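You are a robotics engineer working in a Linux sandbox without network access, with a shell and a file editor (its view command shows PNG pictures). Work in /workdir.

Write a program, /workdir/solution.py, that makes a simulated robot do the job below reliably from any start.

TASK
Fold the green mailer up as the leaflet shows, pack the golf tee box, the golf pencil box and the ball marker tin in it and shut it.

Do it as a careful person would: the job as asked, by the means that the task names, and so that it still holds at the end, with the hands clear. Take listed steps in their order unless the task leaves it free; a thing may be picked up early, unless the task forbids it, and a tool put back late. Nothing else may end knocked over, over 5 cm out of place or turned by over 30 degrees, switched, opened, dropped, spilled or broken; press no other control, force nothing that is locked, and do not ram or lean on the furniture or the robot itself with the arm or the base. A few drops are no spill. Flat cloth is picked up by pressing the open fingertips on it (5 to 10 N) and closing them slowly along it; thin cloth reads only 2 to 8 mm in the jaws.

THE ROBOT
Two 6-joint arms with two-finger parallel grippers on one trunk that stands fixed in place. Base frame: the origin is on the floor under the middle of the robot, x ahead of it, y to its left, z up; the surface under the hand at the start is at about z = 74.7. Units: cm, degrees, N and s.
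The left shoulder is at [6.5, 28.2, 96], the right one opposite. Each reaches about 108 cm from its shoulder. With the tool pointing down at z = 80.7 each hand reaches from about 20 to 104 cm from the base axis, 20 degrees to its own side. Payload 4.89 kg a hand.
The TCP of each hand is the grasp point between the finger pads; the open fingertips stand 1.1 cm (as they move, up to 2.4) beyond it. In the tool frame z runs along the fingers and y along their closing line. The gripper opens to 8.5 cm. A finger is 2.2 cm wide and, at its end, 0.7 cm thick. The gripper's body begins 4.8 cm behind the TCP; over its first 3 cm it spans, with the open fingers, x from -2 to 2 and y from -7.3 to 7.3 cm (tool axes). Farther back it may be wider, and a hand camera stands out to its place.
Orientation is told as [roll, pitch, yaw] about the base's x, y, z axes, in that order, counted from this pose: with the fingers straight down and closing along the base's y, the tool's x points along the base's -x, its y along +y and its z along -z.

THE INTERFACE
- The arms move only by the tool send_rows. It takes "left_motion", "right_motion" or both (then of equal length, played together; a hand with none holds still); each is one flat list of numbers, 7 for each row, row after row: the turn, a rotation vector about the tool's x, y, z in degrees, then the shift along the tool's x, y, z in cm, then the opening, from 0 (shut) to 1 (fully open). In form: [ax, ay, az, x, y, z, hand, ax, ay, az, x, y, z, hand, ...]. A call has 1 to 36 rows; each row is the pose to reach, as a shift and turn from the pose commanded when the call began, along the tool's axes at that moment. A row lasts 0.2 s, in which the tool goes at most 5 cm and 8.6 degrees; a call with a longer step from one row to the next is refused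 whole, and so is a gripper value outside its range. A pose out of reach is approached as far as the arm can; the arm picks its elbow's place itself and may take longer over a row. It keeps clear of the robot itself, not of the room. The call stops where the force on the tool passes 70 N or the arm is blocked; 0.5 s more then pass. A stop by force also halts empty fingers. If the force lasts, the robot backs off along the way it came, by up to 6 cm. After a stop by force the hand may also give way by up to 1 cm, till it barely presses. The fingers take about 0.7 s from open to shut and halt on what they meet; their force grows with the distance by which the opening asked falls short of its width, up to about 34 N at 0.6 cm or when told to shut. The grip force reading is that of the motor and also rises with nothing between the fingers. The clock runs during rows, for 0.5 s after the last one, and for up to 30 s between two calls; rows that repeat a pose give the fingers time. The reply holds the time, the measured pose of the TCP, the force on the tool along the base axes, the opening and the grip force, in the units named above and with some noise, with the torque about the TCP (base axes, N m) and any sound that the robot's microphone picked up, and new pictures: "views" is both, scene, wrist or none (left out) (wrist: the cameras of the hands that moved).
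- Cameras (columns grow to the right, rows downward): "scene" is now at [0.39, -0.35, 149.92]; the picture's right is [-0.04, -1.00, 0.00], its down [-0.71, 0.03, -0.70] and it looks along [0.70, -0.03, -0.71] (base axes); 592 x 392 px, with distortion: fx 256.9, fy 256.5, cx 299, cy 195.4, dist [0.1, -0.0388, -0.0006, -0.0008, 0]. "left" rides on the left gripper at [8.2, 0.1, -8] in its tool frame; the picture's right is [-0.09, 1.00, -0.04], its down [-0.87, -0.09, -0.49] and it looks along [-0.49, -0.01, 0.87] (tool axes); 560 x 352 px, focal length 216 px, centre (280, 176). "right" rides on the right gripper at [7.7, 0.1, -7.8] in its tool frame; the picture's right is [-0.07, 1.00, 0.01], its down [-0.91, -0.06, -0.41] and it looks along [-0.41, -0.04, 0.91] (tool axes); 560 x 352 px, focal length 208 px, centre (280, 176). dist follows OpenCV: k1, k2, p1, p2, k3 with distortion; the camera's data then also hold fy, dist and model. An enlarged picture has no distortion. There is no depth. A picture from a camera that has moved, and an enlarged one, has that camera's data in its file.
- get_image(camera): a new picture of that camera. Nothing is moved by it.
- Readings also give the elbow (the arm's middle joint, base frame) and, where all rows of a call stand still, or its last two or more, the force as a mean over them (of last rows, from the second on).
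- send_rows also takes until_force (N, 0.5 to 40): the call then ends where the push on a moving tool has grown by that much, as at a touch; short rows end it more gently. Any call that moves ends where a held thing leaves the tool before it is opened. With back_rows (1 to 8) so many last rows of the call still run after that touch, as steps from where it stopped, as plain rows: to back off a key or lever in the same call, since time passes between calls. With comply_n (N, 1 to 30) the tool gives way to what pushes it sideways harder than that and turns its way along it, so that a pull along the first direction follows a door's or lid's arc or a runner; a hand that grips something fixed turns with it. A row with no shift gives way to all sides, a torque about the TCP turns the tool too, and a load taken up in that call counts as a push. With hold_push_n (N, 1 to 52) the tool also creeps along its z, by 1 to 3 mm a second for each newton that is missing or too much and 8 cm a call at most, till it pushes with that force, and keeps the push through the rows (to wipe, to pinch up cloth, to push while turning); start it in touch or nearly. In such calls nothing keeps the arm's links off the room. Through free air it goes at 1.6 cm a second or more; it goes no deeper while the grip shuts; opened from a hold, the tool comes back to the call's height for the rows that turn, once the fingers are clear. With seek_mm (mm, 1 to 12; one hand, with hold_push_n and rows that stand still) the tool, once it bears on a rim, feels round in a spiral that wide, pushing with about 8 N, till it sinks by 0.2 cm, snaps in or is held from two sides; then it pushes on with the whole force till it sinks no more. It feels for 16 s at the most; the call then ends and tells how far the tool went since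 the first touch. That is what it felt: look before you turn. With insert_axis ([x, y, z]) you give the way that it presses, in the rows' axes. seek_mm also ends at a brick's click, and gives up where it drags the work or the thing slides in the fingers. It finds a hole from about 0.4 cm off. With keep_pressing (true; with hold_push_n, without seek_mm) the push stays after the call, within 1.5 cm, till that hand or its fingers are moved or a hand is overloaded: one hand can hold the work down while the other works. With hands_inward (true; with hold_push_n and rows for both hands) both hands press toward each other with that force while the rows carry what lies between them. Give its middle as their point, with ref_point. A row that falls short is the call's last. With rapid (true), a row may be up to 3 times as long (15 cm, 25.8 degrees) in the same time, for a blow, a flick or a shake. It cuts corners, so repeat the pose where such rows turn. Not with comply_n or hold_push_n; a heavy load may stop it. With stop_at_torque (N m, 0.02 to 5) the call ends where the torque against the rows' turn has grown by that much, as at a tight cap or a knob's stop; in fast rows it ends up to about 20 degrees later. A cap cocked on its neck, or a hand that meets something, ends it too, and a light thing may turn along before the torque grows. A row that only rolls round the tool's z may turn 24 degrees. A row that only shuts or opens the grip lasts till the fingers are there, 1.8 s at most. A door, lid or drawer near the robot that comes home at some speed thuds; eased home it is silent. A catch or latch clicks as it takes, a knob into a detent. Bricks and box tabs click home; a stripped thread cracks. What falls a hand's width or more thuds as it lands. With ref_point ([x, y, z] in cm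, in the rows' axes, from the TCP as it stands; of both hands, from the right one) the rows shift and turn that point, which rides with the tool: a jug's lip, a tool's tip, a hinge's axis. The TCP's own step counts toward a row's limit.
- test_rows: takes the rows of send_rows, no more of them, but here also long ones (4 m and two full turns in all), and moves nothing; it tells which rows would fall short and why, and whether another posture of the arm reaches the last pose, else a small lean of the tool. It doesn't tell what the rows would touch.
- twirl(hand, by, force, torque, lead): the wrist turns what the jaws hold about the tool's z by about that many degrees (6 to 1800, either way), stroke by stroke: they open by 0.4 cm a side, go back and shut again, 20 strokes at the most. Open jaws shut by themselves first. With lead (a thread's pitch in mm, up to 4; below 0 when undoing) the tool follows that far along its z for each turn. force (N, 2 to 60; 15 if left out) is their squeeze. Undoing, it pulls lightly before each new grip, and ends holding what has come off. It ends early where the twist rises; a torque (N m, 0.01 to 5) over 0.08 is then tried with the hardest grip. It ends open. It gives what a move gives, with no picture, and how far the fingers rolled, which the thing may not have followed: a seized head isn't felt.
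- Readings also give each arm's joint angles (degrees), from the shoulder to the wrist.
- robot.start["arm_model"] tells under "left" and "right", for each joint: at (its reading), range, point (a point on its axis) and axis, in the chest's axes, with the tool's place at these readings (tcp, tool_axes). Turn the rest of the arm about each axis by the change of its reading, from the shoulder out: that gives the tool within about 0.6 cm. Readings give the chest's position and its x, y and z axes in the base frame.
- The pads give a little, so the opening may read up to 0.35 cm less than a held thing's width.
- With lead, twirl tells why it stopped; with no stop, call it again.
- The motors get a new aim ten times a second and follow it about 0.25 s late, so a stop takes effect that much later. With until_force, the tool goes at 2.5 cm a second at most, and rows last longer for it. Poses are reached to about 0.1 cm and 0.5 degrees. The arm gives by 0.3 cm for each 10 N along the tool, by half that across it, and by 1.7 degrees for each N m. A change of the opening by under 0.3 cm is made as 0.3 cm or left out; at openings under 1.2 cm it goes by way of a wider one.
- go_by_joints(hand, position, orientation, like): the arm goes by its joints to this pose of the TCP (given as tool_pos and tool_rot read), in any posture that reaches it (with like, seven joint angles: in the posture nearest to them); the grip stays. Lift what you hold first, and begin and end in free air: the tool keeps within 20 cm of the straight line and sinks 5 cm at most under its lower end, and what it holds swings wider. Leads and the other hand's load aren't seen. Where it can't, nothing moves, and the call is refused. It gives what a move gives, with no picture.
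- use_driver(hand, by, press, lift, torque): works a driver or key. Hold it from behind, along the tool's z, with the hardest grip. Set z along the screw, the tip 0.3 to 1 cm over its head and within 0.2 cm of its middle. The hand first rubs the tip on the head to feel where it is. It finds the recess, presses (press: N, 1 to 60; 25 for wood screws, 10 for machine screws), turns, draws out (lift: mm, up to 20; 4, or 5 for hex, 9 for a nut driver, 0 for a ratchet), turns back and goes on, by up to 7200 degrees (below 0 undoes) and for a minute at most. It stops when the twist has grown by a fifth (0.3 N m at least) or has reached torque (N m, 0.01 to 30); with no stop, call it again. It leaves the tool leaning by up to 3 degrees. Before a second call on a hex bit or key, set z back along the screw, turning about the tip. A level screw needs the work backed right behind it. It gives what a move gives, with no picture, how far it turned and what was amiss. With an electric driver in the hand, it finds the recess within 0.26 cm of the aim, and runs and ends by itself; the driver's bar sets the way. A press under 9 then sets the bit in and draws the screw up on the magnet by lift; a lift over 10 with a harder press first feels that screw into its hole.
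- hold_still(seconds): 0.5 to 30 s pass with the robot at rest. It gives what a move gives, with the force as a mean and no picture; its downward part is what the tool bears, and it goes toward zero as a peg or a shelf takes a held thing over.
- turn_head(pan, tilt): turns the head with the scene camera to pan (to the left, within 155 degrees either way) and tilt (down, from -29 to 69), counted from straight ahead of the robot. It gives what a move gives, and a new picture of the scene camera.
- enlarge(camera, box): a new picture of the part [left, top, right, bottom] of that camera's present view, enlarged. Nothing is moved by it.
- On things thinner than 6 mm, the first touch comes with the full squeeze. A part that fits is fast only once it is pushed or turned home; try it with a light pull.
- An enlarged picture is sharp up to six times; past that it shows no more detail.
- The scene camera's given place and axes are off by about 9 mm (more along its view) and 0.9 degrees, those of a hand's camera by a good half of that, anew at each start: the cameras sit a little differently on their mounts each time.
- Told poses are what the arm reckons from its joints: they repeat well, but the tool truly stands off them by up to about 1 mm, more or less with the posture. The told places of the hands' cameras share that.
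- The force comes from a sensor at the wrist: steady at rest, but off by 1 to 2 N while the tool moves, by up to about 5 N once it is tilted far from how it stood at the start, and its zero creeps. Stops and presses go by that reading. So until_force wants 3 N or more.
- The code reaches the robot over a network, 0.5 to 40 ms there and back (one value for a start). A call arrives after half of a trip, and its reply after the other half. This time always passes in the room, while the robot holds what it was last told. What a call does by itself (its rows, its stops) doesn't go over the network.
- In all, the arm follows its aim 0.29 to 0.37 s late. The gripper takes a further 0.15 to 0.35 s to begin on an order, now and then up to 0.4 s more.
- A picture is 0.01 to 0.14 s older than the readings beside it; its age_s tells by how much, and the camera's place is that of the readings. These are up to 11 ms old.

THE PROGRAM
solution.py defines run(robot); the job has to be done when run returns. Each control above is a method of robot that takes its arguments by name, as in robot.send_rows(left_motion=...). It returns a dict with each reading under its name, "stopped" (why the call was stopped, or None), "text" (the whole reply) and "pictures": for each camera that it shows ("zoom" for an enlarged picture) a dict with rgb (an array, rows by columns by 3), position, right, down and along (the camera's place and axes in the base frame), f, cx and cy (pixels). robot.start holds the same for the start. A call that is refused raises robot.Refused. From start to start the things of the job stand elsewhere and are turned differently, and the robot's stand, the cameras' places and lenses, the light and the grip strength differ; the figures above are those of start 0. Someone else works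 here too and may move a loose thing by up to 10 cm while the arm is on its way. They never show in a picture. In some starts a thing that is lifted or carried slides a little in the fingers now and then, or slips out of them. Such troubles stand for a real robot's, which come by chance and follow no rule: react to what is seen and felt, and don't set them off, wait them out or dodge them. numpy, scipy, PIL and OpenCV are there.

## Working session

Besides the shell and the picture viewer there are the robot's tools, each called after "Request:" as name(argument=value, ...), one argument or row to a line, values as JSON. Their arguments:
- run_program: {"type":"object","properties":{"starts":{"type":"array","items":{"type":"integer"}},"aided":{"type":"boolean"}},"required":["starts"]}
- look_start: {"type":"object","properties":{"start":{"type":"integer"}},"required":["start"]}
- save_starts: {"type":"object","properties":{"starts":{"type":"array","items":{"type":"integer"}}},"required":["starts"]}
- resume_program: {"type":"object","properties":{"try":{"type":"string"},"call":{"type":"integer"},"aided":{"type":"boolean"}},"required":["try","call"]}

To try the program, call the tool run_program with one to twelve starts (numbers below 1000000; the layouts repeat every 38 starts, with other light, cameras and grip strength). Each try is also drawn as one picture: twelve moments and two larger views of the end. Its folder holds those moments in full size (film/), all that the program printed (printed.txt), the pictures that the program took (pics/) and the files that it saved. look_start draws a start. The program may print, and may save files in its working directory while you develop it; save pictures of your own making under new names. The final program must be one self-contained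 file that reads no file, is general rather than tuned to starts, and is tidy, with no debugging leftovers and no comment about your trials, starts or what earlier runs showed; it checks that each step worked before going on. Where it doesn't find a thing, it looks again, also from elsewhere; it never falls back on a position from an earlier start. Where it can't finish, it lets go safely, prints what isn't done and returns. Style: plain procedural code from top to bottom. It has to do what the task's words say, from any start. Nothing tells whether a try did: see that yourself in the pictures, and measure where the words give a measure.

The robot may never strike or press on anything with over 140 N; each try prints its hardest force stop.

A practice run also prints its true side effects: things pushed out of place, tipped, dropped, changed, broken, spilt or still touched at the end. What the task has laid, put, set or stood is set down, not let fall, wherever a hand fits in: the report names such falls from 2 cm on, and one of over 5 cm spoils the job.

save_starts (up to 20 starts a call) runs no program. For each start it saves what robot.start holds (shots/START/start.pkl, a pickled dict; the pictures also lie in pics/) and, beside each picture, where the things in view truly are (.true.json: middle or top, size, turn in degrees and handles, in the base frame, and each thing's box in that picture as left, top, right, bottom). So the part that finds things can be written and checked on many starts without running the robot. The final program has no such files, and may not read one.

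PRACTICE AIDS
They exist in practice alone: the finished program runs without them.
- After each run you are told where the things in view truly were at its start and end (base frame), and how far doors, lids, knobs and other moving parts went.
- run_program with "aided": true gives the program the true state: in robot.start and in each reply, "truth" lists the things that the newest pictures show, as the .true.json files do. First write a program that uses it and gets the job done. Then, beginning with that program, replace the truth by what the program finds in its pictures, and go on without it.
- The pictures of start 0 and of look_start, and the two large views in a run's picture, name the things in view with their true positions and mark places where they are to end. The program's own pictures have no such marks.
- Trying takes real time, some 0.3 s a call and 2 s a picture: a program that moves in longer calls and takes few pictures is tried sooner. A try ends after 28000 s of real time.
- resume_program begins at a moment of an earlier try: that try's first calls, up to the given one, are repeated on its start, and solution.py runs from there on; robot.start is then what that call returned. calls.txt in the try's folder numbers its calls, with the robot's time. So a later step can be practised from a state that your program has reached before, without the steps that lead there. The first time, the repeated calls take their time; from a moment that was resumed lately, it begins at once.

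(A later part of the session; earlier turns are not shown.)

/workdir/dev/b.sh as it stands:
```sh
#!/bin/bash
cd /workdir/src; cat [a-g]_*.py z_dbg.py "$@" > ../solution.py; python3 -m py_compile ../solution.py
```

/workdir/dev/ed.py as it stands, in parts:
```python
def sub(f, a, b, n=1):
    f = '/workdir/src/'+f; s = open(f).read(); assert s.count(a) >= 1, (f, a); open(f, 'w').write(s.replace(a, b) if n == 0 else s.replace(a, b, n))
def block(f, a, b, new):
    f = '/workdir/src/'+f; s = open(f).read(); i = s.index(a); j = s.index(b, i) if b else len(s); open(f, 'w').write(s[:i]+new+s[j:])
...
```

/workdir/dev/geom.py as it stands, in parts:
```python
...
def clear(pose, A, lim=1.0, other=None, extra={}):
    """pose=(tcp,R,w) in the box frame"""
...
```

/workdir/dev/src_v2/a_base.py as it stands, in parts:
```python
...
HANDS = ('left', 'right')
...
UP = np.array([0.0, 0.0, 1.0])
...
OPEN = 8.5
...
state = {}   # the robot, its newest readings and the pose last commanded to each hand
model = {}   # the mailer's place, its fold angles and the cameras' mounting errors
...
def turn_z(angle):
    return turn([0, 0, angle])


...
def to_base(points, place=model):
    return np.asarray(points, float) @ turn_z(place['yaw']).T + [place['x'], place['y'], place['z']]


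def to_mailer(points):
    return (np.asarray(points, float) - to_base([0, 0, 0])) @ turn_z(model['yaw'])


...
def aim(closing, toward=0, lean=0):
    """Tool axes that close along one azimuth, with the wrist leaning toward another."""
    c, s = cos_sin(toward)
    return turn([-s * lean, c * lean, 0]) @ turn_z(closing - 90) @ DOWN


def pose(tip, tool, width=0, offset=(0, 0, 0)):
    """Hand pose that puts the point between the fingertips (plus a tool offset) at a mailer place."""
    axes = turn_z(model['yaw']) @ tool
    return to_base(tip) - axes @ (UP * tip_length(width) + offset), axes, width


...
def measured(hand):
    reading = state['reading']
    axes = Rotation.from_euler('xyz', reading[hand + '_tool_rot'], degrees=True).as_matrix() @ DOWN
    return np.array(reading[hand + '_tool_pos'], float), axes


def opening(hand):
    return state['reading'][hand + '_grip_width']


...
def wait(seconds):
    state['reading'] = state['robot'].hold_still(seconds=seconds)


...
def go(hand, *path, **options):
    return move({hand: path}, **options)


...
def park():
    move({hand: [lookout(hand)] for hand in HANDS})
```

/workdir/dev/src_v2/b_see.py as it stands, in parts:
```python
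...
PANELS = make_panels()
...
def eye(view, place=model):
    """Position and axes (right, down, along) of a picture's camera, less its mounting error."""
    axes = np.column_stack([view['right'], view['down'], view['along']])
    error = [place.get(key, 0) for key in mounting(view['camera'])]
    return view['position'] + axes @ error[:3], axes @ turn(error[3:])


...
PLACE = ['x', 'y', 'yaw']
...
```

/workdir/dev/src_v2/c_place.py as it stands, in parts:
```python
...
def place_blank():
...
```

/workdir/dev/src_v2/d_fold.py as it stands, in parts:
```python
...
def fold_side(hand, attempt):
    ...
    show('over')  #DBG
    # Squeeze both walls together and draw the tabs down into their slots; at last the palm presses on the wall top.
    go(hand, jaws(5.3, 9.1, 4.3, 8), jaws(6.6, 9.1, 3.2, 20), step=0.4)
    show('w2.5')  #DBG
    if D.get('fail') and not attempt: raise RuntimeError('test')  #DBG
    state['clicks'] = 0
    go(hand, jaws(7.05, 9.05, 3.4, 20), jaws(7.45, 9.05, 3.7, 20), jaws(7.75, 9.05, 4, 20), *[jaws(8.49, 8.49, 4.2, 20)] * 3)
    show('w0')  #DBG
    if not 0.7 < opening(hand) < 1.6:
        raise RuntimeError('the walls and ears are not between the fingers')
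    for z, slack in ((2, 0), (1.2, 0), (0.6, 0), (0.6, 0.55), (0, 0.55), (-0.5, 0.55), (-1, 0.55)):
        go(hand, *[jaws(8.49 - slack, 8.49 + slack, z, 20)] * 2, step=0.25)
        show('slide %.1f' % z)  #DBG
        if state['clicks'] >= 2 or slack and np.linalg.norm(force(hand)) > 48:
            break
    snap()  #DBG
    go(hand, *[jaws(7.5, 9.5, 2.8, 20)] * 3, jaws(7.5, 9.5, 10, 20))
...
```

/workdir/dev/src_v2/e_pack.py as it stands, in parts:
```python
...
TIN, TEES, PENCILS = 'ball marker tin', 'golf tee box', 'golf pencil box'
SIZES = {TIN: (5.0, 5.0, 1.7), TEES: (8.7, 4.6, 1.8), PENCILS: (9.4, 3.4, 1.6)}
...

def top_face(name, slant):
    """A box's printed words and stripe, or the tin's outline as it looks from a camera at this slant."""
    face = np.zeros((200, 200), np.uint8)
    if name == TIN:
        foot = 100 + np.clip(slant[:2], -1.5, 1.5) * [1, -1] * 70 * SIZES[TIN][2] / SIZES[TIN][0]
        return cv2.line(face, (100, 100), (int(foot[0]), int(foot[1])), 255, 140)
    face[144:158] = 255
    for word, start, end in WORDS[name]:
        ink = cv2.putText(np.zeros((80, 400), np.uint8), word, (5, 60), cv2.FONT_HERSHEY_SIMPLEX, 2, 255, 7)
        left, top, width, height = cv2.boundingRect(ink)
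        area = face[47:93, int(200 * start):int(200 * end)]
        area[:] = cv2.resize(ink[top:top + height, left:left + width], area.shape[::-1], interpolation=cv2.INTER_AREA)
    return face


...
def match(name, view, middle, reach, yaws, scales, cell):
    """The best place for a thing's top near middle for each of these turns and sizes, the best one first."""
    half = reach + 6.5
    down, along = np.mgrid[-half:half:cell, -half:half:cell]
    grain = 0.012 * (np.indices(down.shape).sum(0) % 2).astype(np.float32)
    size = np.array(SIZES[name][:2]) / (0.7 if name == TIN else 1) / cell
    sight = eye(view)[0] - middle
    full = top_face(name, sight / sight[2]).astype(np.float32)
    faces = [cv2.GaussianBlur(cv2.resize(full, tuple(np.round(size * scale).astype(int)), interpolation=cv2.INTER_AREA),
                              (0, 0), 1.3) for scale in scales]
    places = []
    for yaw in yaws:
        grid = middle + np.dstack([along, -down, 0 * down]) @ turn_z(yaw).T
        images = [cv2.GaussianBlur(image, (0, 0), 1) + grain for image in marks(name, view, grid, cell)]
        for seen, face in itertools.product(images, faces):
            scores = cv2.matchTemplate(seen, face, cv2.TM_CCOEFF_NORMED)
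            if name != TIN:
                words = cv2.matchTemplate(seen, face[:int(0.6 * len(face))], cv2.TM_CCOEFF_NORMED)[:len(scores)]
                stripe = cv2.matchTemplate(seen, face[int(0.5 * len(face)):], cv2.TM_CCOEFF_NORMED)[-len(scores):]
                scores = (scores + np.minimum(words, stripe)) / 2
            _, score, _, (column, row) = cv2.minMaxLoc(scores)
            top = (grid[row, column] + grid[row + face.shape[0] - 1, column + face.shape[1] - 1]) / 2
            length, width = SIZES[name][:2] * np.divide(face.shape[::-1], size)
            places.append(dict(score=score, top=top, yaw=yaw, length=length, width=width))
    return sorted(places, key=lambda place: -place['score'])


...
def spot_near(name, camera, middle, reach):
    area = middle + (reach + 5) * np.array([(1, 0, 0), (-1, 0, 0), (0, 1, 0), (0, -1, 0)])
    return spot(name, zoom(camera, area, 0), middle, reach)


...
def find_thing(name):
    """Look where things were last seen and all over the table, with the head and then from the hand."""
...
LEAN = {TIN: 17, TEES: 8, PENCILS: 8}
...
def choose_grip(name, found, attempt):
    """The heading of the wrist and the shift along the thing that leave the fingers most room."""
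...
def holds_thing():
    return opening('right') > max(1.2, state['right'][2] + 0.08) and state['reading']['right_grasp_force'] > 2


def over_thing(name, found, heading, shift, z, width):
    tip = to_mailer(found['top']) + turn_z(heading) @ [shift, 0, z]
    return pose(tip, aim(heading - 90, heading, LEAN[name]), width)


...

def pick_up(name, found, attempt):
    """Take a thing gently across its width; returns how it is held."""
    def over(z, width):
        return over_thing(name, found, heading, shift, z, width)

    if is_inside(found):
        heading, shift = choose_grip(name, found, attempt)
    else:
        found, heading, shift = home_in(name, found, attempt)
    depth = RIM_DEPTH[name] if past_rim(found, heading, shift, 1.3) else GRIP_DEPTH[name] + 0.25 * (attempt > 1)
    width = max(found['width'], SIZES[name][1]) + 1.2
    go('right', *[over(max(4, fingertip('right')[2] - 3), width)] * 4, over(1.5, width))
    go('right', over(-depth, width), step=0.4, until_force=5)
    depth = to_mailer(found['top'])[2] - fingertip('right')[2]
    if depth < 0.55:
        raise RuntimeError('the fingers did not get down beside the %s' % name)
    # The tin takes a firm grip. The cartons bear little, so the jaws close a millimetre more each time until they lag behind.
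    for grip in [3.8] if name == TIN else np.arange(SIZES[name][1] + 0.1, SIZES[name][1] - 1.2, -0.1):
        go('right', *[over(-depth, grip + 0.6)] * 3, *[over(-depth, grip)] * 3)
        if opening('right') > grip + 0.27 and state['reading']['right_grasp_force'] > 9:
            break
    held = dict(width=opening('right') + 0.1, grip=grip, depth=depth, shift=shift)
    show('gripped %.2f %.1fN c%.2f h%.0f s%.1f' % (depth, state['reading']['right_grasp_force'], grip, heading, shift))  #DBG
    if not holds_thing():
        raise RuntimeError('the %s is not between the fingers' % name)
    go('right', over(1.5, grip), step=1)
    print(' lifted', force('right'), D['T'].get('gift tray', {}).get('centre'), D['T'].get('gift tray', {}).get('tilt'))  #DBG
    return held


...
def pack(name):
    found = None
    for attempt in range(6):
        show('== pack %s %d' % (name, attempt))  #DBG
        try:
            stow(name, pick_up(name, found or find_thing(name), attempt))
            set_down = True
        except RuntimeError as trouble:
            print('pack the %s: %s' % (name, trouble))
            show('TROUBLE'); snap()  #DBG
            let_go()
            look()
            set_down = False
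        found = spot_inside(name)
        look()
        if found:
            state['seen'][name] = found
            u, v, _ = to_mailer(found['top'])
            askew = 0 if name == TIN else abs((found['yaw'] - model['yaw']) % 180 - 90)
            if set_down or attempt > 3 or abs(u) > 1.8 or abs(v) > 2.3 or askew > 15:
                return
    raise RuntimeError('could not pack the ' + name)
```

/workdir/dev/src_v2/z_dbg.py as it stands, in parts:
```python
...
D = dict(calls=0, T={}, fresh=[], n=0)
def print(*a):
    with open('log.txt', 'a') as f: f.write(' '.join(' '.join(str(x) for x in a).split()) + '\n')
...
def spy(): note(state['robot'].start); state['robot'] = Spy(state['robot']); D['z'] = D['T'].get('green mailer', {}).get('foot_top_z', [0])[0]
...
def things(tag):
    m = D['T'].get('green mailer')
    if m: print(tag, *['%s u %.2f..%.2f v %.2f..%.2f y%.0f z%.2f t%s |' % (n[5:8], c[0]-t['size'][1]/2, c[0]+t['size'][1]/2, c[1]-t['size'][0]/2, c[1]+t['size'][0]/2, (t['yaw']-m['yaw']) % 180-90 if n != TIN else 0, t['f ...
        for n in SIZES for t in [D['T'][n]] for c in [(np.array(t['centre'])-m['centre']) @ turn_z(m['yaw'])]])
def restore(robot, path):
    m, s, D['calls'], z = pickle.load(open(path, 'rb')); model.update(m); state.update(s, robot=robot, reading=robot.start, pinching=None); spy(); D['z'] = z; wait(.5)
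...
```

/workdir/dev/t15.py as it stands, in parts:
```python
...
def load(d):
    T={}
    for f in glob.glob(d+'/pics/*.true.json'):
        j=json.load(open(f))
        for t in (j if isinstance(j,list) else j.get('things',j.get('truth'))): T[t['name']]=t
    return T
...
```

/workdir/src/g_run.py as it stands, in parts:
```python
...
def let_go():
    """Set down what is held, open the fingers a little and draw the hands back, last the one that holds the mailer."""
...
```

View /workdir/pics/s.png

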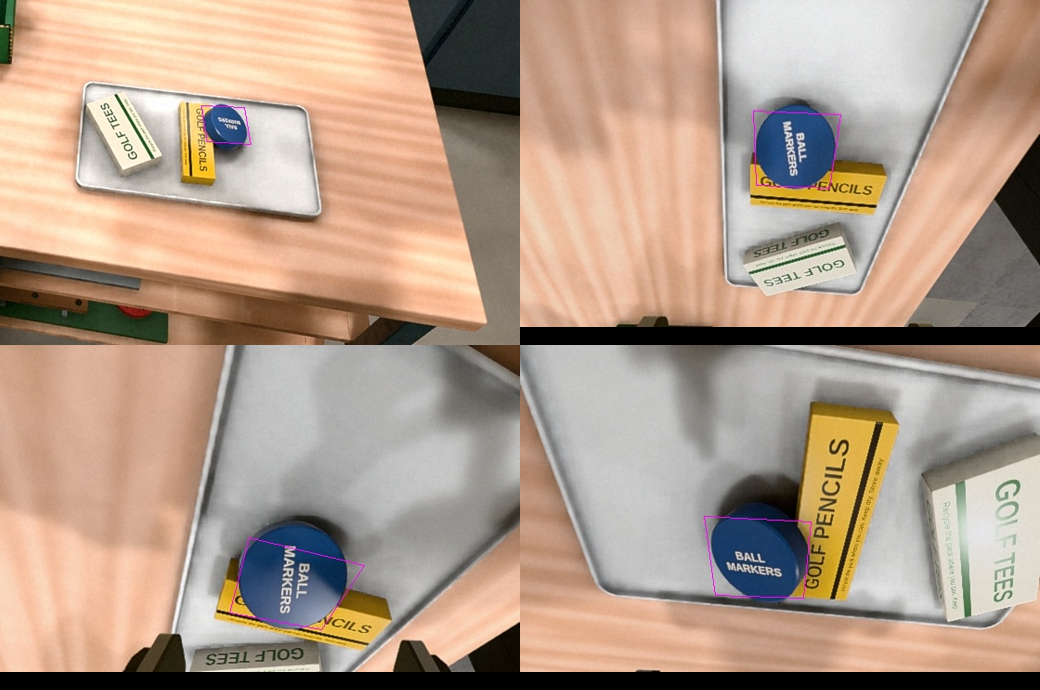

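```bash
cd /workdir/dev && python3 - <<'E'
exec(open('ed.py').read())
block(P, 'def over_thing(', 'def pick_up(', '''def over_thing(found, heading, shift, z, lean, width=OPEN):
    tip = to_mailer(found['top']) + turn_z(heading) @ [shift, 0, z]
    return pose(tip, aim(heading - 90, heading, lean), width)


def crossing(first, second):
    """The rise at which the lines of sight of two looks come nearest to each other, and how near."""
    apart = second['top'] - first['top']
    spread = slant(second['view'], second['top']) - slant(first['view'], first['top'])
    rise = np.clip(-apart @ spread / (spread @ spread + 0.05), -0.6, 2) * (first['view']['camera'] == second['view']['camera'])
    return rise, np.linalg.norm(apart + rise * spread)


def home_in(name, found, attempt):
    """Look from above and aslant until two looks agree on a thing's place and height; they vary in case of glare."""
    for height, beyond in ((14, 8), (4, 0), (17, 5), (8, 0), (11, 7), (4, 0), (12, 0)):
        heading, shift = choose_grip(name, found, attempt)
        go('right', over_thing(found, heading, -beyond or shift, height, 0 if beyond else LEAN[name]))
        wait(0.5)
        seen = spot_near(name, 'right', found['top'], max(5, height - 2)) or spot_near(name, 'scene', found['top'], 12)
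        if not seen:
            continue
        rise, miss = crossing(found, seen)
        print('  rise %.2f miss %.2f' % (rise, miss), 'slant', slant(seen['view'], seen['top']))  #DBG
        found = state['seen'][name] = seen
        if not beyond and miss < 1:
            if abs(rise) > 0.4:
                found['top'] += rise * slant(found['view'], found['top'])
            heading += 0 if name == TIN else (found['yaw'] - model['yaw'] - heading + 90) % 180 - 90
            return found, heading, shift
    raise RuntimeError('the %s is no longer there' % name)


''')
sub(P, "return over_thing(name, found, heading, shift, z, width)", "return over_thing(found, heading, shift, z, LEAN[name], width)")
sub(P, '''def top_face(name, slant):
    """A box's printed words and stripe, or the tin's outline as it looks from a camera at this slant."""''', '''def slant(view, point):
    """The way from a point toward a picture's camera for each cm of height."""
    sight = eye(view)[0] - point
    return sight / sight[2]


def top_face(name, sight):
    """A box's printed words and stripe, or the tin's outline as it looks along this slant of sight."""''')
sub(P, "np.clip(slant[:2], -1.5, 1.5)", "np.clip(sight[:2], -1.5, 1.5)")
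sub(P, '''    sight = eye(view)[0] - middle
    full = top_face(name, sight / sight[2]).astype(np.float32)''', '''    full = top_face(name, slant(view, middle)).astype(np.float32)''')
E
cat ed.py; grep -n "def pick_up" -A6 ../src/e_pack.py
cat > r9.py <<'E'
def run(robot):
    restore(robot, '/workdir/runs/066_start24123/st258.pkl')
    for name in SIZES: pack(name)
    things('packed')
E
cd .. && dev/b.sh ../dev/r9.py
python3 - <<'E'
import json,glob,numpy as np
for s in range(38):
    T={}
    for f in glob.glob('/workdir/shots/%d/pics/*.true.json'%s):
        d=json.load(open(f))
        for t in (d if isinstance(d,list) else d.get('things',[])): T[t['name']]=t
    L=T.get('mailer leaflet')
    if not L: print(s,'-',end=' | '); continue
    ds=[np.hypot(*(np.array(T[n]['centre'])-L['centre'])[:2]) for n in T if 'golf' in n or 'tin' in n]
    print(s,'%.0f'%min(ds) if ds else '?',end=' | ')
print(L)
E
```

```text
def sub(f, a, b, n=1):
    f = '/workdir/src/'+f; s = open(f).read(); assert s.count(a) >= 1, (f, a); open(f, 'w').write(s.replace(a, b) if n == 0 else s.replace(a, b, n))
def block(f, a, b, new):
    f = '/workdir/src/'+f; s = open(f).read(); i = s.index(a); j = s.index(b, i) if b else len(s); open(f, 'w').write(s[:i]+new+s[j:])
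A, B, C, Df, P, L, G, Z = 'a_base.py b_see.py c_place.py d_fold.py e_pack.py f_lid.py g_run.py z_dbg.py'.split()
205:def pick_up(name, found, attempt):
206-    """Take a thing gently across its width; returns how it is held."""
207-    def over(z, width):
208-        return over_thing(found, heading, shift, z, LEAN[name], width)
209-
210-    if is_inside(found):
211-        heading, shift = choose_grip(name, found, attempt)
0 - | 1 56 | 2 - | 3 - | 4 - | 5 - | 6 - | 7 - | 8 - | 9 - | 10 - | 11 - | 12 - | 13 - | 14 - | 15 - | 16 - | 17 - | 18 - | 19 - | 20 - | 21 - | 22 - | 23 39 | 24 44 | 25 - | 26 45 | 27 - | 28 - | 29 - | 30 - | 31 - | 32 - | 33 - | 34 - | 35 - | 36 - | 37 - | None
```

Request:
resume_program(
  try="066_start24123",
  call=258,
  aided=true,
)

```text
start 24123: the program ran to its end; ended at 730 s after 104 calls; force stops 0; side effects: none; picture: runs/067_start24123/film.png
truly, at the start (base frame, cm): green mailer middle [52.2, 24.6, 74.5], turned -109.0 degrees; golf tee box middle [45.6, -9.2, 75.7], turned 25.0 degrees; green mailer inside top [52.6, 24.4, 74.6], turned -109.0 degrees; golf pencil box middle [45.0, -17.4, 75.6], turned 177.0 degrees; ball marker tin middle [44.9, -24.1, 75.5], turned 101.0 degrees; green mailer left outer wall middle [56.3, 36.4, 74.5], turned to -0.0 degrees (shut 90.0, open 0.0); green mailer back wall middle [61.0, 21.5, 74.5], turned to -0.0 degrees (shut 90.0, open 0.0); green mailer front wall middle [43.4, 27.6, 74.5], turned to 0.0 degrees (shut 90.0, open 0.0); green mailer left back ear middle [64.5, 31.9, 74.5], turned to 0.0 degrees (shut 90.0, open 0.0); green mailer left front ear middle [47.2, 38.0, 74.5], turned to -0.0 degrees (shut 90.0, open 0.0); green mailer left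 wall top middle [57.6, 40.1, 74.5], turned to 0.0 degrees (shut 90.0, open 0.0); green mailer left inner wall middle [58.9, 43.8, 74.5], turned to 0.0 degrees (shut 90.0, open 0.0); gift tray middle [45.0, -17.4, 74.8], turned 176.0 degrees; green mailer right outer wall middle [48.1, 12.8, 74.5], turned to -0.0 degrees (shut 90.0, open 0.0); green mailer right back ear middle [57.2, 11.1, 74.5], turned to 0.0 degrees (shut 90.0, open 0.0); green mailer right front ear middle [39.9, 17.2, 74.5], turned to -0.0 degrees (shut 90.0, open 0.0)
truly, at the end (base frame, cm): green mailer middle [61.3, 13.0, 74.5], turned -90.0 degrees; golf tee box middle [62.0, 15.7, 76.4], turned 0.0 degrees; green mailer inside top [61.7, 13.0, 74.6], turned -90.0 degrees; golf pencil box middle [61.9, 17.9, 77.5], turned 175.0 degrees; ball marker tin middle [64.1, 11.1, 75.4], turned 11.0 degrees; green mailer right lid wing middle [67.0, 2.5, 87.2], turned to -0.2 degrees (shut 90.0, open 0.0); green mailer left lid wing middle [67.1, 23.4, 87.2], turned to -0.0 degrees (shut 90.0, open 0.0); green mailer tuck flap middle [67.0, 13.0, 96.0], turned to 0.6 degrees (shut 90.0, open 0.0); green mailer right wall top middle [61.2, 4.5, 81.8], turned to 93.6 degrees (shut 90.0, open 0.0); green mailer left wall top middle [61.3, 21.5, 81.8], turned to 93.1 degrees (shut 90.0, open 0.0); green mailer lid middle [67.0, 13.0, 87.3], turned to 0.4 degrees (shut 90.0, open 0.0); green mailer right outer wall middle [61.2, 4.1, 78.2], turned to 89.6 degrees (shut 90.0, open 0.0); green mailer left outer wall middle [61.3, 21.8, 78.2], turned to 89.6 degrees (shut 90.0, open 0.0); green mailer right inner wall middle [61.2, 4.8, 78.1], turned to 85.8 degrees (shut 90.0, open 0.0); green mailer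 left inner wall middle [61.3, 21.1, 78.1], turned to 86.3 degrees (shut 90.0, open 0.0); green mailer right back ear middle [64.4, 4.5, 78.0], turned to 89.5 degrees (shut 90.0, open 0.0)
truly, parts that move: green mailer left outer wall turns from 90 (shut) to 0 (open) degrees: -0 at the start, -0.4 to 90.3 on the way, 89.6 at the end; green mailer back wall turns from 90 (shut) to 0 (open) degrees: -0 at the start, -0 to 151.8 on the way, 89.4 at the end; green mailer front wall turns from 90 (shut) to 0 (open) degrees: 0 at the start, 0 to 141 on the way, 89.7 at the end; green mailer left back ear turns from 90 (shut) to 0 (open) degrees: 0 at the start, -43 to 145 on the way, 89.5 at the end; green mailer left front ear turns from 90 (shut) to 0 (open) degrees: -0 at the start, -12.1 to 150.7 on the way, 89.5 at the end; green mailer left wall top turns from 90 (shut) to 0 (open) degrees: 0 at the start, 0 to 98.1 on the way, 93.1 at the end; green mailer left inner wall turns from 90 (shut) to 0 (open) degrees: 0 at the start, 0 to 110.4 on the way, 86.3 at the end; green mailer right outer wall turns from 90 (shut) to 0 (open) degrees: -0 at the start, -0.1 to 90.3 on the way, 89.6 at the end
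```

```bash
cd /workdir && d=$(ls -d runs/*24123 | tail -1); echo $d; grep -v "^look\|0\.3[0-9] at" $d/log.txt | cut -c1-150 | head -60
```

```text
runs/067_start24123
== pack ball marker tin 0 #259
scene #260 0.91 at [ 33.62 -14.38] 90 LW 4.8,4.8 err [ 0.04 -0.29 2.14] 0 true [5.1, 5.1] age 0 tilt 28
right #263 0.99 at [ 33.66 -14.82] 90 LW 5.1,5.1 err [0.01 0.16 2.14] 0 true [5.1, 5.1] age 0 tilt 28
rise 0.00 miss 0.45 slant [ 0.03 -0.02 1. ]
right #266 0.94 at [ 32.03 -14.82] 90 LW 5.5,5.5 err [1.64 0.16 2.14] 0 true [5.1, 5.1] age 0 tilt 28
rise 1.34 miss 0.06 slant [ 0.02 -1.19 1. ]
gripped 1.21 18.9N c3.80 h360 s0.0 #269 L0.00 F-0,-0,1 R4.97 F1,1,1 M0.1,-0.1,-0 t0
lifted [1.2 0.39 0.3 ] [45.0, -17.4, 74.8] 0
down 2.20/0.79 u 1.50 v 1.70 #273 L0.00 F-0,-0,1 R4.97 F1,-2,1 M0.1,-0.1,-0 t0
down 2.19/0.79 u 1.70 v 1.70 #276 L0.00 F-0,-0,1 R4.97 F1,-1,2 M0.1,-0.1,-0 t0
down 2.13/0.79 u 1.90 v 1.70 #279 L0.00 F-0,-0,1 R4.97 F0,-1,1 M0.1,-0.1,-0 t0
right #285 0.99 at [1.8 2.65] 90 LW 5.1,5.1 err [ 0.14 0.02 -0.06] 0 true [5.1, 5.1] age 0
== pack golf tee box 0 #290
scene #291 0.88 at [ 22.08 -15.56] 114 LW 9.0,4.6 err [ 0.06 -0.14 0.04] 0 true [9.1, 4.9] age 0
right #294 0.87 at [ 22.13 -15.69] 114 LW 9.0,4.6 err [ 0.02 -0.01 0.04] 0 true [9.1, 4.9] age 0
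rise 0.00 miss 0.14 slant [-0.01 -0.02 1. ]
right #297 0.89 at [ 22.02 -15.6 ] 114 LW 9.2,4.9 err [ 0.13 -0.1 0.04] 0 true [9.1, 4.9] age 0
rise 0.13 miss 0.05 slant [-0.81 -0.39 1. ]
gripped 1.39 11.8N c4.40 h294 s1.0 #303 L0.00 F-0,-1,1 R4.81 F1,-1,0 M0.1,-0.1,-0 t0
lifted [ 0.8 -0.2 -0.4] [45.0, -17.4, 74.8] 0
right #307 0.88 at [-1.57 -0.03] 90 LW 9.4,4.6 err [-0.02 -0.17 0.05] -0 true [9.1, 4.9] age 0
down 2.31/0.71 u -1.50 v -1.10 #308 L0.00 F-1,-0,1 R4.81 F0,-1,2 M0.1,-0.1,-0 t0
down 2.26/0.71 u -1.80 v -1.10 #311 L0.00 F-0,-0,1 R4.81 F-0,-1,1 M0.1,-0.1,-0 t0
down 2.25/0.71 u -1.60 v -1.10 #314 L0.00 F-0,-0,1 R4.81 F1,-1,1 M0.1,-0.1,-0 t0
right #320 0.85 at [-2.58 0.74] 90 LW 9.6,4.3 err [ 0.59 -0.44 2.04] 0 true [9.1, 4.9] age 0 tilt 25
== pack golf pencil box 0 #325
scene #326 0.92 at [ 30.14 -16.28] 87 LW 9.6,3.4 err [ 0.21 -0.06 0.04] -0 true [9.5, 3.5] age 0
right #329 0.87 at [ 30.28 -16.35] 86 LW 9.4,3.6 err [0.08 0.01 0.04] 0 true [9.5, 3.5] age 0
rise 0.00 miss 0.15 slant [-0.03 -0. 1. ]
right #332 0.91 at [ 30.22 -16.28] 86 LW 9.6,3.4 err [ 0.13 -0.06 0.04] 0 true [9.5, 3.5] age 0
rise 0.07 miss 0.06 slant [-0.94 0.04 1. ]
gripped 0.83 10.6N c3.00 h266 s1.5 #340 L0.00 F-0,-0,1 R3.40 F1,-0,1 M0.1,-0.1,-0 t0
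lifted [ 1. -0.3 0.2] [45.0, -17.4, 74.8] 0
right #344 0.93 at [-2.08 -0.22] 90 LW 9.6,3.2 err [ 0.1 0.11 -0.19] -0 true [9.5, 3.5] age 0
down 4.74/1.07 u -2.00 v -1.60 #345 L0.00 F-1,-0,1 R3.40 F1,-1,1 M0.1,-0.1,-0 t0
down 4.39/1.07 u -2.30 v -1.60 #348 L0.00 F-1,-1,1 R3.40 F1,-1,1 M0.1,-0.1,-0 t0
down 4.12/1.07 u -2.60 v -1.60 #351 L0.00 F-0,-0,1 R3.40 F1,-1,1 M0.1,-0.1,-0 t0
right #357 0.84 at [-6.01 1.94] 86 LW 10.4,3.2 err [ 1.13 -1.23 2.84] -1 true [9.5, 3.5] age 0 tilt 20
packed mar u -0.65..4.45 v 0.25..5.35 y0 z0.30 t0 | tee u -5.15..-0.25 v -3.85..5.25 y0 z0.30 t20 | pen u -6.65..-3.15 v -4.15..5.35 y-5 z1.60 t20 |
```

```bash
cd /workdir/dev && python3 - <<'E'
exec(open('ed.py').read())
sub(P, '''            if set_down or attempt > 3 or abs(u) > 1.8 or abs(v) > 2.3 or askew > 15:
                return
''', '''            # A thing that lies in the way of the next one is taken up again if the hand has room for that.
            if set_down and name != TIN or attempt > 3 or abs(u) > 2.2 or not -2.3 < v < 3 or askew > 15:
                return
''')
sub(Df, "if not 0.7 < opening(hand) < 1.6:", "if not 0.7 < opening(hand) < 1.6:")
E
cat > r11.py <<'E'
def run(robot):
    state.clear()
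    state.update(robot=robot, reading=robot.start, clicks=0, pinching=None, stage='walls', lens={}, locked={}, seen={})
    model.clear()
    model.update({key: 0.0 for key in [*PANELS, *PLACE]}, z=75.0)
    for hand in HANDS:
        state[hand] = (*measured(hand), min(OPEN, opening(hand)))
        state['lens'][hand] = dict(robot.start['pictures'][hand], camera=hand, hand=measured(hand))
    spy()
    place_blank(); park(); wait(.5)
    rng = np.random.default_rng(int(abs(model['z']) * 1000))
    for name in SIZES: find_thing(name)
    names = list(SIZES)
    for k, name in enumerate(names):
        home = state['seen'][name]['top'].copy()
        for cycle in range(5):
            for attempt in range(cycle > 0, 6):
                try:
                    found = find_thing(name)
                    t = D['T'][name]
                    print('TRY', name, cycle, attempt, '#%d' % D['calls'], 'tilt', t['tilt'], 'z %.1f' % (t['centre'][2] - D['z']))
                    held = pick_up(name, found, attempt)
                    if holds_thing(): break
                    raise RuntimeError('lost at the lift')
                except RuntimeError as e:
                    print('ERR', e); let_go(); park(); wait(.5)
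            else:
                print('FAILED', name, D['T'][name]); break
            p, a, w = state['right']
            top = state['seen'][name]['top']
            if cycle < 4:
                other = state['seen'][names[k + 1] if k == 1 else names[2]]['top'] if k < 2 else home
                goal = other + (home - other) * rng.uniform(0, 0.6) + rng.normal(0, 0.7 if k < 2 else 4, 3)
                d = (goal - top) * [1, 1, 0] + UP * (home[2] - top[2])
                go('right', (p + d * [0, 0, 1] * (d[2] > 0), a, w), (p + d * [1, 1, d[2] > 0], turn_z(rng.normal(0, 10)) @ a, w), step=2)
                go('right', *[(*state['right'][:2], OPEN)] * 4)
            else:
                go('right', pose([22, 0, 7], aim(180, 270, 8), w), pose([5.5 * (k - 1), -1, 4], aim(180, 270, 8), w), step=2)
            let_go(); park(); wait(.5)
            if cycle == 4: state['seen'][name]['top'] = to_base([5.5 * (k - 1), 0, 2])
E
cd .. && dev/b.sh ../dev/r11.py
```

```text
(no output)
```

Request:
run_program(
  starts=[0,6,9,31,37],
  aided=true,
)

```text
start 0: the program ran to its end; ended at 603 s after 339 calls; force stops 0; side effects: none; picture: runs/068_start0/film.png
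truly, at the start (base frame, cm): green mailer middle [73.6, 21.6, 74.9], turned -120.0 degrees; golf tee box middle [62.7, -15.8, 76.0], turned 47.0 degrees; green mailer inside top [73.9, 21.4, 75.0], turned -120.0 degrees; golf pencil box middle [69.5, -20.5, 76.0], turned -88.0 degrees; ball marker tin middle [78.6, -23.8, 75.9], turned 150.0 degrees; green mailer front wall middle [65.6, 26.2, 74.9], turned to 0.0 degrees (shut 90.0, open 0.0); green mailer left front ear middle [71.2, 35.7, 74.9], turned to -0.0 degrees (shut 90.0, open 0.0); green mailer right front ear middle [60.2, 16.6, 74.9], turned to -0.0 degrees (shut 90.0, open 0.0); green mailer left outer wall middle [79.8, 32.4, 74.9], turned to -0.0 degrees (shut 90.0, open 0.0); green mailer right outer wall middle [67.4, 10.7, 74.9], turned to -0.0 degrees (shut 90.0, open 0.0); green mailer left wall top middle [81.8, 35.9, 74.9], turned to 0.0 degrees (shut 90.0, open 0.0); gift tray middle [69.5, -20.5, 75.2], turned -125.0 degrees; green mailer right wall top middle [65.4, 7.3, 74.9], turned to 0.0 degrees (shut 90.0, open 0.0); green mailer left inner wall middle [83.8, 39.2, 74.9], turned to 0.0 degrees (shut 90.0, open 0.0); green mailer back wall middle [81.7, 16.9, 74.9], turned to -0.0 degrees (shut 90.0, open 0.0); green mailer left back ear middle [87.0, 26.5, 74.9], turned to 0.0 degrees (shut 90.0, open 0.0)
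truly, at the end (base frame, cm): green mailer middle [68.0, 20.0, 74.9], turned -88.0 degrees; golf tee box middle [65.5, 19.9, 75.9], turned 2.0 degrees; green mailer inside top [68.4, 20.0, 75.0], turned -88.0 degrees; golf pencil box middle [68.9, 14.5, 75.9], turned -178.0 degrees; ball marker tin middle [66.9, 26.3, 75.9], turned 97.0 degrees; green mailer right inner wall middle [68.6, -0.4, 74.9], turned to 0.0 degrees (shut 90.0, open 0.0); green mailer left inner wall middle [67.3, 40.4, 74.9], turned to -0.0 degrees (shut 90.0, open 0.0); green mailer right wall top middle [68.5, 3.5, 74.9], turned to 0.0 degrees (shut 90.0, open 0.0); green mailer left wall top middle [67.5, 36.5, 74.9], turned to 0.0 degrees (shut 90.0, open 0.0); green mailer right outer wall middle [68.4, 7.5, 74.9], turned to 0.0 degrees (shut 90.0, open 0.0); green mailer left outer wall middle [67.6, 32.5, 74.9], turned to 0.0 degrees (shut 90.0, open 0.0); green mailer right back ear middle [77.5, 9.3, 74.9], turned to 0.0 degrees (shut 90.0, open 0.0); green mailer right front ear middle [59.2, 8.7, 74.9], turned to 0.0 degrees (shut 90.0, open 0.0); green mailer left front ear middle [58.5, 30.7, 74.9], turned to 0.1 degrees (shut 90.0, open 0.0); green mailer left back ear middle [76.8, 31.3, 74.9], turned to 0.0 degrees (shut 90.0, open 0.0); gift tray middle [69.5, -20.3, 75.2], turned -124.0 degrees
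truly, parts that move: green mailer front wall turns from 90 (shut) to 0 (open) degrees: 0 at the start, 0 to 0 on the way, 0 at the end; green mailer left front ear turns from 90 (shut) to 0 (open) degrees: -0 at the start, -0 to 0.1 on the way, 0.1 at the end; green mailer right front ear turns from 90 (shut) to 0 (open) degrees: -0 at the start, -0 to -0 on the way, 0 at the end; green mailer left outer wall turns from 90 (shut) to 0 (open) degrees: -0 at the start, -0 to -0 on the way, 0 at the end; green mailer right outer wall turns from 90 (shut) to 0 (open) degrees: -0 at the start, -0 to -0 on the way, 0 at the end; green mailer left wall top turns from 90 (shut) to 0 (open) degrees: 0 at the start, 0 to 0 on the way, 0 at the end; green mailer right wall top turns from 90 (shut) to 0 (open) degrees: 0 at the start, 0 to 0 on the way, 0 at the end; green mailer left inner wall turns from 90 (shut) to 0 (open) degrees: 0 at the start, 0 to 0 on the way, -0 at the end

start 6: the program ran to its end; ended at 663 s after 361 calls; force stops 0; side effects: none; picture: runs/068_start6/film.png
truly, at the start (base frame, cm): green mailer middle [76.7, 17.2, 75.5], turned -76.0 degrees; golf tee box middle [49.8, -11.9, 76.6], turned -72.0 degrees; green mailer inside top [77.0, 17.3, 75.6], turned -76.0 degrees; golf pencil box middle [55.3, -17.2, 76.6], turned -148.0 degrees; ball marker tin middle [58.0, -22.2, 76.5], turned 0.0 degrees; gift tray middle [54.2, -18.2, 75.8], turned -146.0 degrees; green mailer left front ear middle [65.1, 25.7, 75.5], turned to -0.0 degrees (shut 90.0, open 0.0); green mailer front wall middle [67.7, 15.0, 75.5], turned to 0.0 degrees (shut 90.0, open 0.0); green mailer left outer wall middle [73.6, 29.4, 75.5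], turned to -0.0 degrees (shut 90.0, open 0.0); green mailer left wall top middle [72.6, 33.2, 75.5], turned to 0.0 degrees (shut 90.0, open 0.0); green mailer left inner wall middle [71.7, 37.0, 75.5], turned to 0.0 degrees (shut 90.0, open 0.0); green mailer right front ear middle [70.5, 4.3, 75.5], turned to -0.0 degrees (shut 90.0, open 0.0); green mailer left back ear middle [82.8, 30.2, 75.5], turned to 0.0 degrees (shut 90.0, open 0.0)
truly, at the end (base frame, cm): green mailer middle [67.0, 19.0, 75.5], turned -88.0 degrees; golf tee box middle [66.1, 19.1, 76.5], turned -179.0 degrees; green mailer inside top [67.4, 19.1, 75.6], turned -88.0 degrees; golf pencil box middle [67.5, 13.5, 76.4], turned -178.0 degrees; ball marker tin middle [65.9, 24.4, 76.4], turned -112.0 degrees; green mailer left inner wall middle [66.4, 39.4, 75.5], turned to 0.0 degrees (shut 90.0, open 0.0); green mailer right inner wall middle [67.6, -1.4, 75.5], turned to 0.0 degrees (shut 90.0, open 0.0); green mailer left wall top middle [66.5, 35.5, 75.5], turned to 0.0 degrees (shut 90.0, open 0.0); green mailer right wall top middle [67.5, 2.6, 75.5], turned to 0.0 degrees (shut 90.0, open 0.0); green mailer left outer wall middle [66.6, 31.5, 75.5], turned to 0.0 degrees (shut 90.0, open 0.0); green mailer right outer wall middle [67.4, 6.5, 75.5], turned to 0.0 degrees (shut 90.0, open 0.0); green mailer left front ear middle [57.5, 29.8, 75.5], turned to 0.0 degrees (shut 90.0, open 0.0); green mailer left back ear middle [75.8, 30.3, 75.5], turned to 0.1 degrees (shut 90.0, open 0.0); green mailer right back ear middle [76.5, 8.3, 75.5], turned to 0.1 degrees (shut 90.0, open 0.0); green mailer right front ear middle [58.2, 7.8, 75.5], turned to 0.0 degrees (shut 90.0, open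 0.0); gift tray middle [54.2, -18.2, 75.8], turned -146.0 degrees
truly, parts that move: green mailer left front ear turns from 90 (shut) to 0 (open) degrees: -0 at the start, -0 to -0 on the way, 0 at the end; green mailer front wall turns from 90 (shut) to 0 (open) degrees: 0 at the start, 0 to 0 on the way, 0 at the end; green mailer left outer wall turns from 90 (shut) to 0 (open) degrees: -0 at the start, -0 to -0 on the way, 0 at the end; green mailer left wall top turns from 90 (shut) to 0 (open) degrees: 0 at the start, 0 to 0 on the way, 0 at the end; green mailer left inner wall turns from 90 (shut) to 0 (open) degrees: 0 at the start, 0 to 0 on the way, 0 at the end; green mailer right front ear turns from 90 (shut) to 0 (open) degrees: -0 at the start, -0 to -0 on the way, 0 at the end; green mailer left back ear turns from 90 (shut) to 0 (open) degrees: 0 at the start, 0 to 0.6 on the way, 0.1 at the end; green mailer right wall top turns from 90 (shut) to 0 (open) degrees: 0 at the start, 0 to 0 on the way, 0 at the end

start 9: the program ran to its end; ended at 631 s after 362 calls; force stops 0; side effects: gift tees broken; picture: runs/068_start9/film.png
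truly, at the start (base frame, cm): green mailer middle [38.0, 20.6, 74.5], turned -105.0 degrees; golf tee box middle [53.9, -13.8, 75.6], turned -68.0 degrees; green mailer inside top [38.4, 20.5, 74.6], turned -105.0 degrees; golf pencil box middle [44.9, -14.6, 75.5], turned -138.0 degrees; ball marker tin middle [34.6, -20.0, 75.5], turned -8.0 degrees; gift tray middle [43.7, -16.1, 74.8], turned 105.0 degrees; green mailer left back ear middle [49.7, 28.8, 74.5], turned to 0.0 degrees (shut 90.0, open 0.0); green mailer back wall middle [47.0, 18.1, 74.5], turned to -0.0 degrees (shut 90.0, open 0.0); green mailer left lid wing middle [58.5, 25.8, 74.5], turned to 0.0 degrees (shut 90.0, open 0.0); green mailer lid middle [55.8, 15.7, 74.5], turned to -0.0 degrees (shut 90.0, open 0.0); green mailer left outer wall middle [41.3, 32.6, 74.5], turned to -0.0 degrees (shut 90.0, open 0.0); green mailer left wall top middle [42.3, 36.5, 74.5], turned to 0.0 degrees (shut 90.0, open 0.0); green mailer left inner wall middle [43.4, 40.2, 74.5], turned to 0.0 degrees (shut 90.0, open 0.0); green mailer right lid wing middle [53.0, 5.7, 74.5], turned to 0.0 degrees (shut 90.0, open 0.0); green mailer tuck flap middle [64.2, 13.4, 74.5], turned to -0.0 degrees (shut 90.0, open 0.0); green mailer right back ear middle [43.9, 7.5, 74.5], turned to 0.0 degrees (shut 90.0, open 0.0)
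truly, at the end (base frame, cm): green mailer middle [42.5, 21.7, 74.5], turned -78.0 degrees; golf tee box middle [42.7, 21.8, 75.5], turned -168.0 degrees; green mailer inside top [42.9, 21.8, 74.6], turned -78.0 degrees; golf pencil box middle [44.3, 16.5, 75.4], turned -168.0 degrees; ball marker tin middle [40.2, 26.8, 75.4], turned 0.0 degrees; green mailer left inner wall middle [38.1, 41.6, 74.5], turned to 0.0 degrees (shut 90.0, open 0.0); green mailer right inner wall middle [46.9, 1.8, 74.5], turned to -0.2 degrees (shut 90.0, open 0.0); green mailer left wall top middle [39.0, 37.8, 74.5], turned to 0.1 degrees (shut 90.0, open 0.0); green mailer right wall top middle [46.1, 5.6, 74.5], turned to -0.3 degrees (shut 90.0, open 0.0); green mailer left outer wall middle [39.8, 33.9, 74.5], turned to 0.2 degrees (shut 90.0, open 0.0); green mailer right outer wall middle [45.2, 9.5, 74.5], turned to 0.3 degrees (shut 90.0, open 0.0); green mailer left back ear middle [49.1, 34.4, 74.5], turned to 0.1 degrees (shut 90.0, open 0.0); green mailer right front ear middle [35.9, 9.0, 74.5], turned to 0.1 degrees (shut 90.0, open 0.0); green mailer left front ear middle [31.2, 30.5, 74.5], turned to 0.2 degrees (shut 90.0, open 0.0); green mailer right back ear middle [53.8, 12.9, 74.5], turned to 1.0 degrees (shut 90.0, open 0.0); gift tray middle [43.7, -16.1, 74.8], turned 105.0 degrees
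truly, parts that move: green mailer left back ear turns from 90 (shut) to 0 (open) degrees: 0 at the start, 0 to 0.1 on the way, 0.1 at the end; green mailer back wall turns from 90 (shut) to 0 (open) degrees: -0 at the start, -0.1 to -0 on the way, -0 at the end; green mailer left lid wing turns from 90 (shut) to 0 (open) degrees: 0 at the start, 0 to 0.1 on the way, 0.1 at the end; green mailer lid turns from 90 (shut) to 0 (open) degrees: -0 at the start, -0 to 0.1 on the way, 0.1 at the end; green mailer left outer wall turns from 90 (shut) to 0 (open) degrees: -0 at the start, -0.1 to 0.2 on the way, 0.2 at the end; green mailer left wall top turns from 90 (shut) to 0 (open) degrees: 0 at the start, 0 to 0.1 on the way, 0.1 at the end; green mailer left inner wall turns from 90 (shut) to 0 (open) degrees: 0 at the start, 0 to 0 on the way, 0 at the end; green mailer right lid wing turns from 90 (shut) to 0 (open) degrees: 0 at the start, 0 to 1 on the way, 1 at the end

start 31: the program ran to its end; ended at 790 s after 459 calls; force stops 0; side effects: none; picture: runs/068_start31/film.png
truly, at the start (base frame, cm): green mailer middle [52.2, 24.6, 74.5], turned -109.0 degrees; golf tee box middle [45.6, -9.2, 75.7], turned 25.0 degrees; green mailer inside top [52.6, 24.4, 74.6], turned -109.0 degrees; golf pencil box middle [45.0, -17.5, 75.6], turned 177.0 degrees; ball marker tin middle [44.9, -24.1, 75.5], turned 101.0 degrees; green mailer left inner wall middle [58.9, 43.8, 74.5], turned to 0.0 degrees (shut 90.0, open 0.0); green mailer left wall top middle [57.6, 40.1, 74.5], turned to 0.0 degrees (shut 90.0, open 0.0); green mailer left back ear middle [64.5, 31.9, 74.5], turned to 0.0 degrees (shut 90.0, open 0.0); green mailer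 left outer wall middle [56.3, 36.4, 74.5], turned to -0.0 degrees (shut 90.0, open 0.0); gift tray middle [45.0, -17.5, 74.8], turned 176.0 degrees; green mailer left lid wing middle [73.0, 28.3, 74.5], turned to 0.0 degrees (shut 90.0, open 0.0); green mailer left front ear middle [47.2, 38.0, 74.5], turned to -0.0 degrees (shut 90.0, open 0.0); green mailer back wall middle [61.0, 21.5, 74.5], turned to -0.0 degrees (shut 90.0, open 0.0); green mailer right lid wing middle [66.1, 8.7, 74.5], turned to 0.0 degrees (shut 90.0, open 0.0); green mailer lid middle [69.6, 18.5, 74.5], turned to -0.0 degrees (shut 90.0, open 0.0); green mailer front wall middle [43.4, 27.6, 74.5], turned to 0.0 degrees (shut 90.0, open 0.0)
truly, at the end (base frame, cm): green mailer middle [60.0, 21.0, 74.5], turned -88.0 degrees; golf tee box middle [58.4, 21.4, 75.6], turned 1.0 degrees; green mailer inside top [60.4, 21.0, 74.6], turned -88.0 degrees; golf pencil box middle [60.4, 15.5, 75.5], turned -178.0 degrees; ball marker tin middle [59.2, 26.6, 75.4], turned 22.0 degrees; green mailer left inner wall middle [59.2, 41.4, 74.5], turned to 0.0 degrees (shut 90.0, open 0.0); green mailer right inner wall middle [60.8, 0.6, 74.5], turned to 0.0 degrees (shut 90.0, open 0.0); green mailer left wall top middle [59.4, 37.5, 74.5], turned to 0.0 degrees (shut 90.0, open 0.0); green mailer right wall top middle [60.7, 4.5, 74.5], turned to 0.0 degrees (shut 90.0, open 0.0); green mailer left outer wall middle [59.5, 33.5, 74.5], turned to 0.0 degrees (shut 90.0, open 0.0); green mailer right outer wall middle [60.5, 8.5, 74.5], turned to 0.0 degrees (shut 90.0, open 0.0); green mailer left front ear middle [50.4, 31.7, 74.5], turned to 0.1 degrees (shut 90.0, open 0.0); green mailer left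 back ear middle [68.8, 32.4, 74.5], turned to 0.1 degrees (shut 90.0, open 0.0); green mailer right front ear middle [51.3, 9.6, 74.5], turned to 0.0 degrees (shut 90.0, open 0.0); green mailer right back ear middle [69.6, 10.3, 74.5], turned to 0.3 degrees (shut 90.0, open 0.0); green mailer left lid wing middle [78.0, 32.1, 74.5], turned to 0.1 degrees (shut 90.0, open 0.0)
truly, parts that move: green mailer left inner wall turns from 90 (shut) to 0 (open) degrees: 0 at the start, 0 to 0 on the way, 0 at the end; green mailer left wall top turns from 90 (shut) to 0 (open) degrees: 0 at the start, 0 to 0 on the way, 0 at the end; green mailer left back ear turns from 90 (shut) to 0 (open) degrees: 0 at the start, 0 to 0.1 on the way, 0.1 at the end; green mailer left outer wall turns from 90 (shut) to 0 (open) degrees: -0 at the start, -0 to -0 on the way, 0 at the end; green mailer left lid wing turns from 90 (shut) to 0 (open) degrees: 0 at the start, 0 to 0.1 on the way, 0.1 at the end; green mailer left front ear turns from 90 (shut) to 0 (open) degrees: -0 at the start, -0 to 0.1 on the way, 0.1 at the end; green mailer back wall turns from 90 (shut) to 0 (open) degrees: -0 at the start, -0 to -0 on the way, -0 at the end; green mailer right lid wing turns from 90 (shut) to 0 (open) degrees: 0 at the start, 0 to 0 on the way, 0 at the end

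start 37: the program ran to its end; ended at 593 s after 362 calls; force stops 0; side effects: none; picture: runs/068_start37/film.png
truly, at the start (base frame, cm): green mailer middle [76.5, 24.1, 75.6], turned -70.0 degrees; golf tee box middle [68.2, -25.6, 76.7], turned -175.0 degrees; green mailer inside top [76.8, 24.2, 75.7], turned -70.0 degrees; golf pencil box middle [69.1, -15.3, 76.6], turned -156.0 degrees; ball marker tin middle [67.5, -7.4, 76.7], turned 109.0 degrees; green mailer front wall middle [67.7, 21.0, 75.6], turned to 0.0 degrees (shut 90.0, open 0.0); green mailer left front ear middle [64.1, 31.4, 75.6], turned to -0.0 degrees (shut 90.0, open 0.0); green mailer left outer wall middle [72.2, 35.9, 75.6], turned to -0.0 degrees (shut 90.0, open 0.0); green mailer left wall top middle [70.9, 39.6, 75.6], turned to 0.0 degrees (shut 90.0, open 0.0); green mailer right front ear middle [71.6, 10.6, 75.6], turned to -0.0 degrees (shut 90.0, open 0.0); green mailer left inner wall middle [69.6, 43.3, 75.6], turned to 0.0 degrees (shut 90.0, open 0.0); gift tray middle [69.2, -16.6, 76.0], turned 2.0 degrees; green mailer back wall middle [85.2, 27.3, 75.6], turned to -0.0 degrees (shut 90.0, open 0.0); green mailer left back ear middle [81.4, 37.6, 75.6], turned to 0.0 degrees (shut 90.0, open 0.0); green mailer right outer wall middle [80.7, 12.3, 75.6], turned to -0.0 degrees (shut 90.0, open 0.0); green mailer right wall top middle [82.0, 8.6, 75.6], turned to 0.0 degrees (shut 90.0, open 0.0)
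truly, at the end (base frame, cm): green mailer middle [72.0, 23.0, 75.6], turned -86.0 degrees; golf tee box middle [69.1, -21.1, 76.7], turned -155.0 degrees; green mailer inside top [72.4, 23.0, 75.7], turned -86.0 degrees; golf pencil box middle [70.0, -15.9, 76.6], turned -157.0 degrees; ball marker tin middle [70.3, 27.4, 76.6], turned 44.0 degrees; green mailer right inner wall middle [73.4, 2.6, 75.6], turned to 0.0 degrees (shut 90.0, open 0.0); green mailer left inner wall middle [70.7, 43.3, 75.6], turned to 0.0 degrees (shut 90.0, open 0.0); green mailer right wall top middle [73.1, 6.5, 75.6], turned to 0.0 degrees (shut 90.0, open 0.0); green mailer left wall top middle [70.9, 39.4, 75.6], turned to 0.0 degrees (shut 90.0, open 0.0); green mailer right outer wall middle [72.9, 10.5, 75.6], turned to 0.0 degrees (shut 90.0, open 0.0); green mailer left outer wall middle [71.2, 35.5, 75.6], turned to 0.0 degrees (shut 90.0, open 0.0); green mailer right back ear middle [81.9, 12.6, 75.6], turned to 0.1 degrees (shut 90.0, open 0.0); green mailer right front ear middle [63.6, 11.4, 75.6], turned to 0.0 degrees (shut 90.0, open 0.0); green mailer left back ear middle [80.4, 34.6, 75.6], turned to 0.0 degrees (shut 90.0, open 0.0); green mailer left front ear middle [62.2, 33.4, 75.6], turned to 0.0 degrees (shut 90.0, open 0.0); gift tray middle [69.4, -16.6, 76.0], turned 2.0 degrees
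truly, parts that move: green mailer front wall turns from 90 (shut) to 0 (open) degrees: 0 at the start, 0 to 0 on the way, 0 at the end; green mailer left front ear turns from 90 (shut) to 0 (open) degrees: -0 at the start, -0 to -0 on the way, 0 at the end; green mailer left outer wall turns from 90 (shut) to 0 (open) degrees: -0 at the start, -0 to -0 on the way, 0 at the end; green mailer left wall top turns from 90 (shut) to 0 (open) degrees: 0 at the start, 0 to 0 on the way, 0 at the end; green mailer right front ear turns from 90 (shut) to 0 (open) degrees: -0 at the start, -0 to -0 on the way, 0 at the end; green mailer left inner wall turns from 90 (shut) to 0 (open) degrees: 0 at the start, 0 to 0 on the way, 0 at the end; green mailer back wall turns from 90 (shut) to 0 (open) degrees: -0 at the start, -0 to -0 on the way, 0 at the end; green mailer left back ear turns from 90 (shut) to 0 (open) degrees: 0 at the start, 0 to 0.1 on the way, 0 at the end
```

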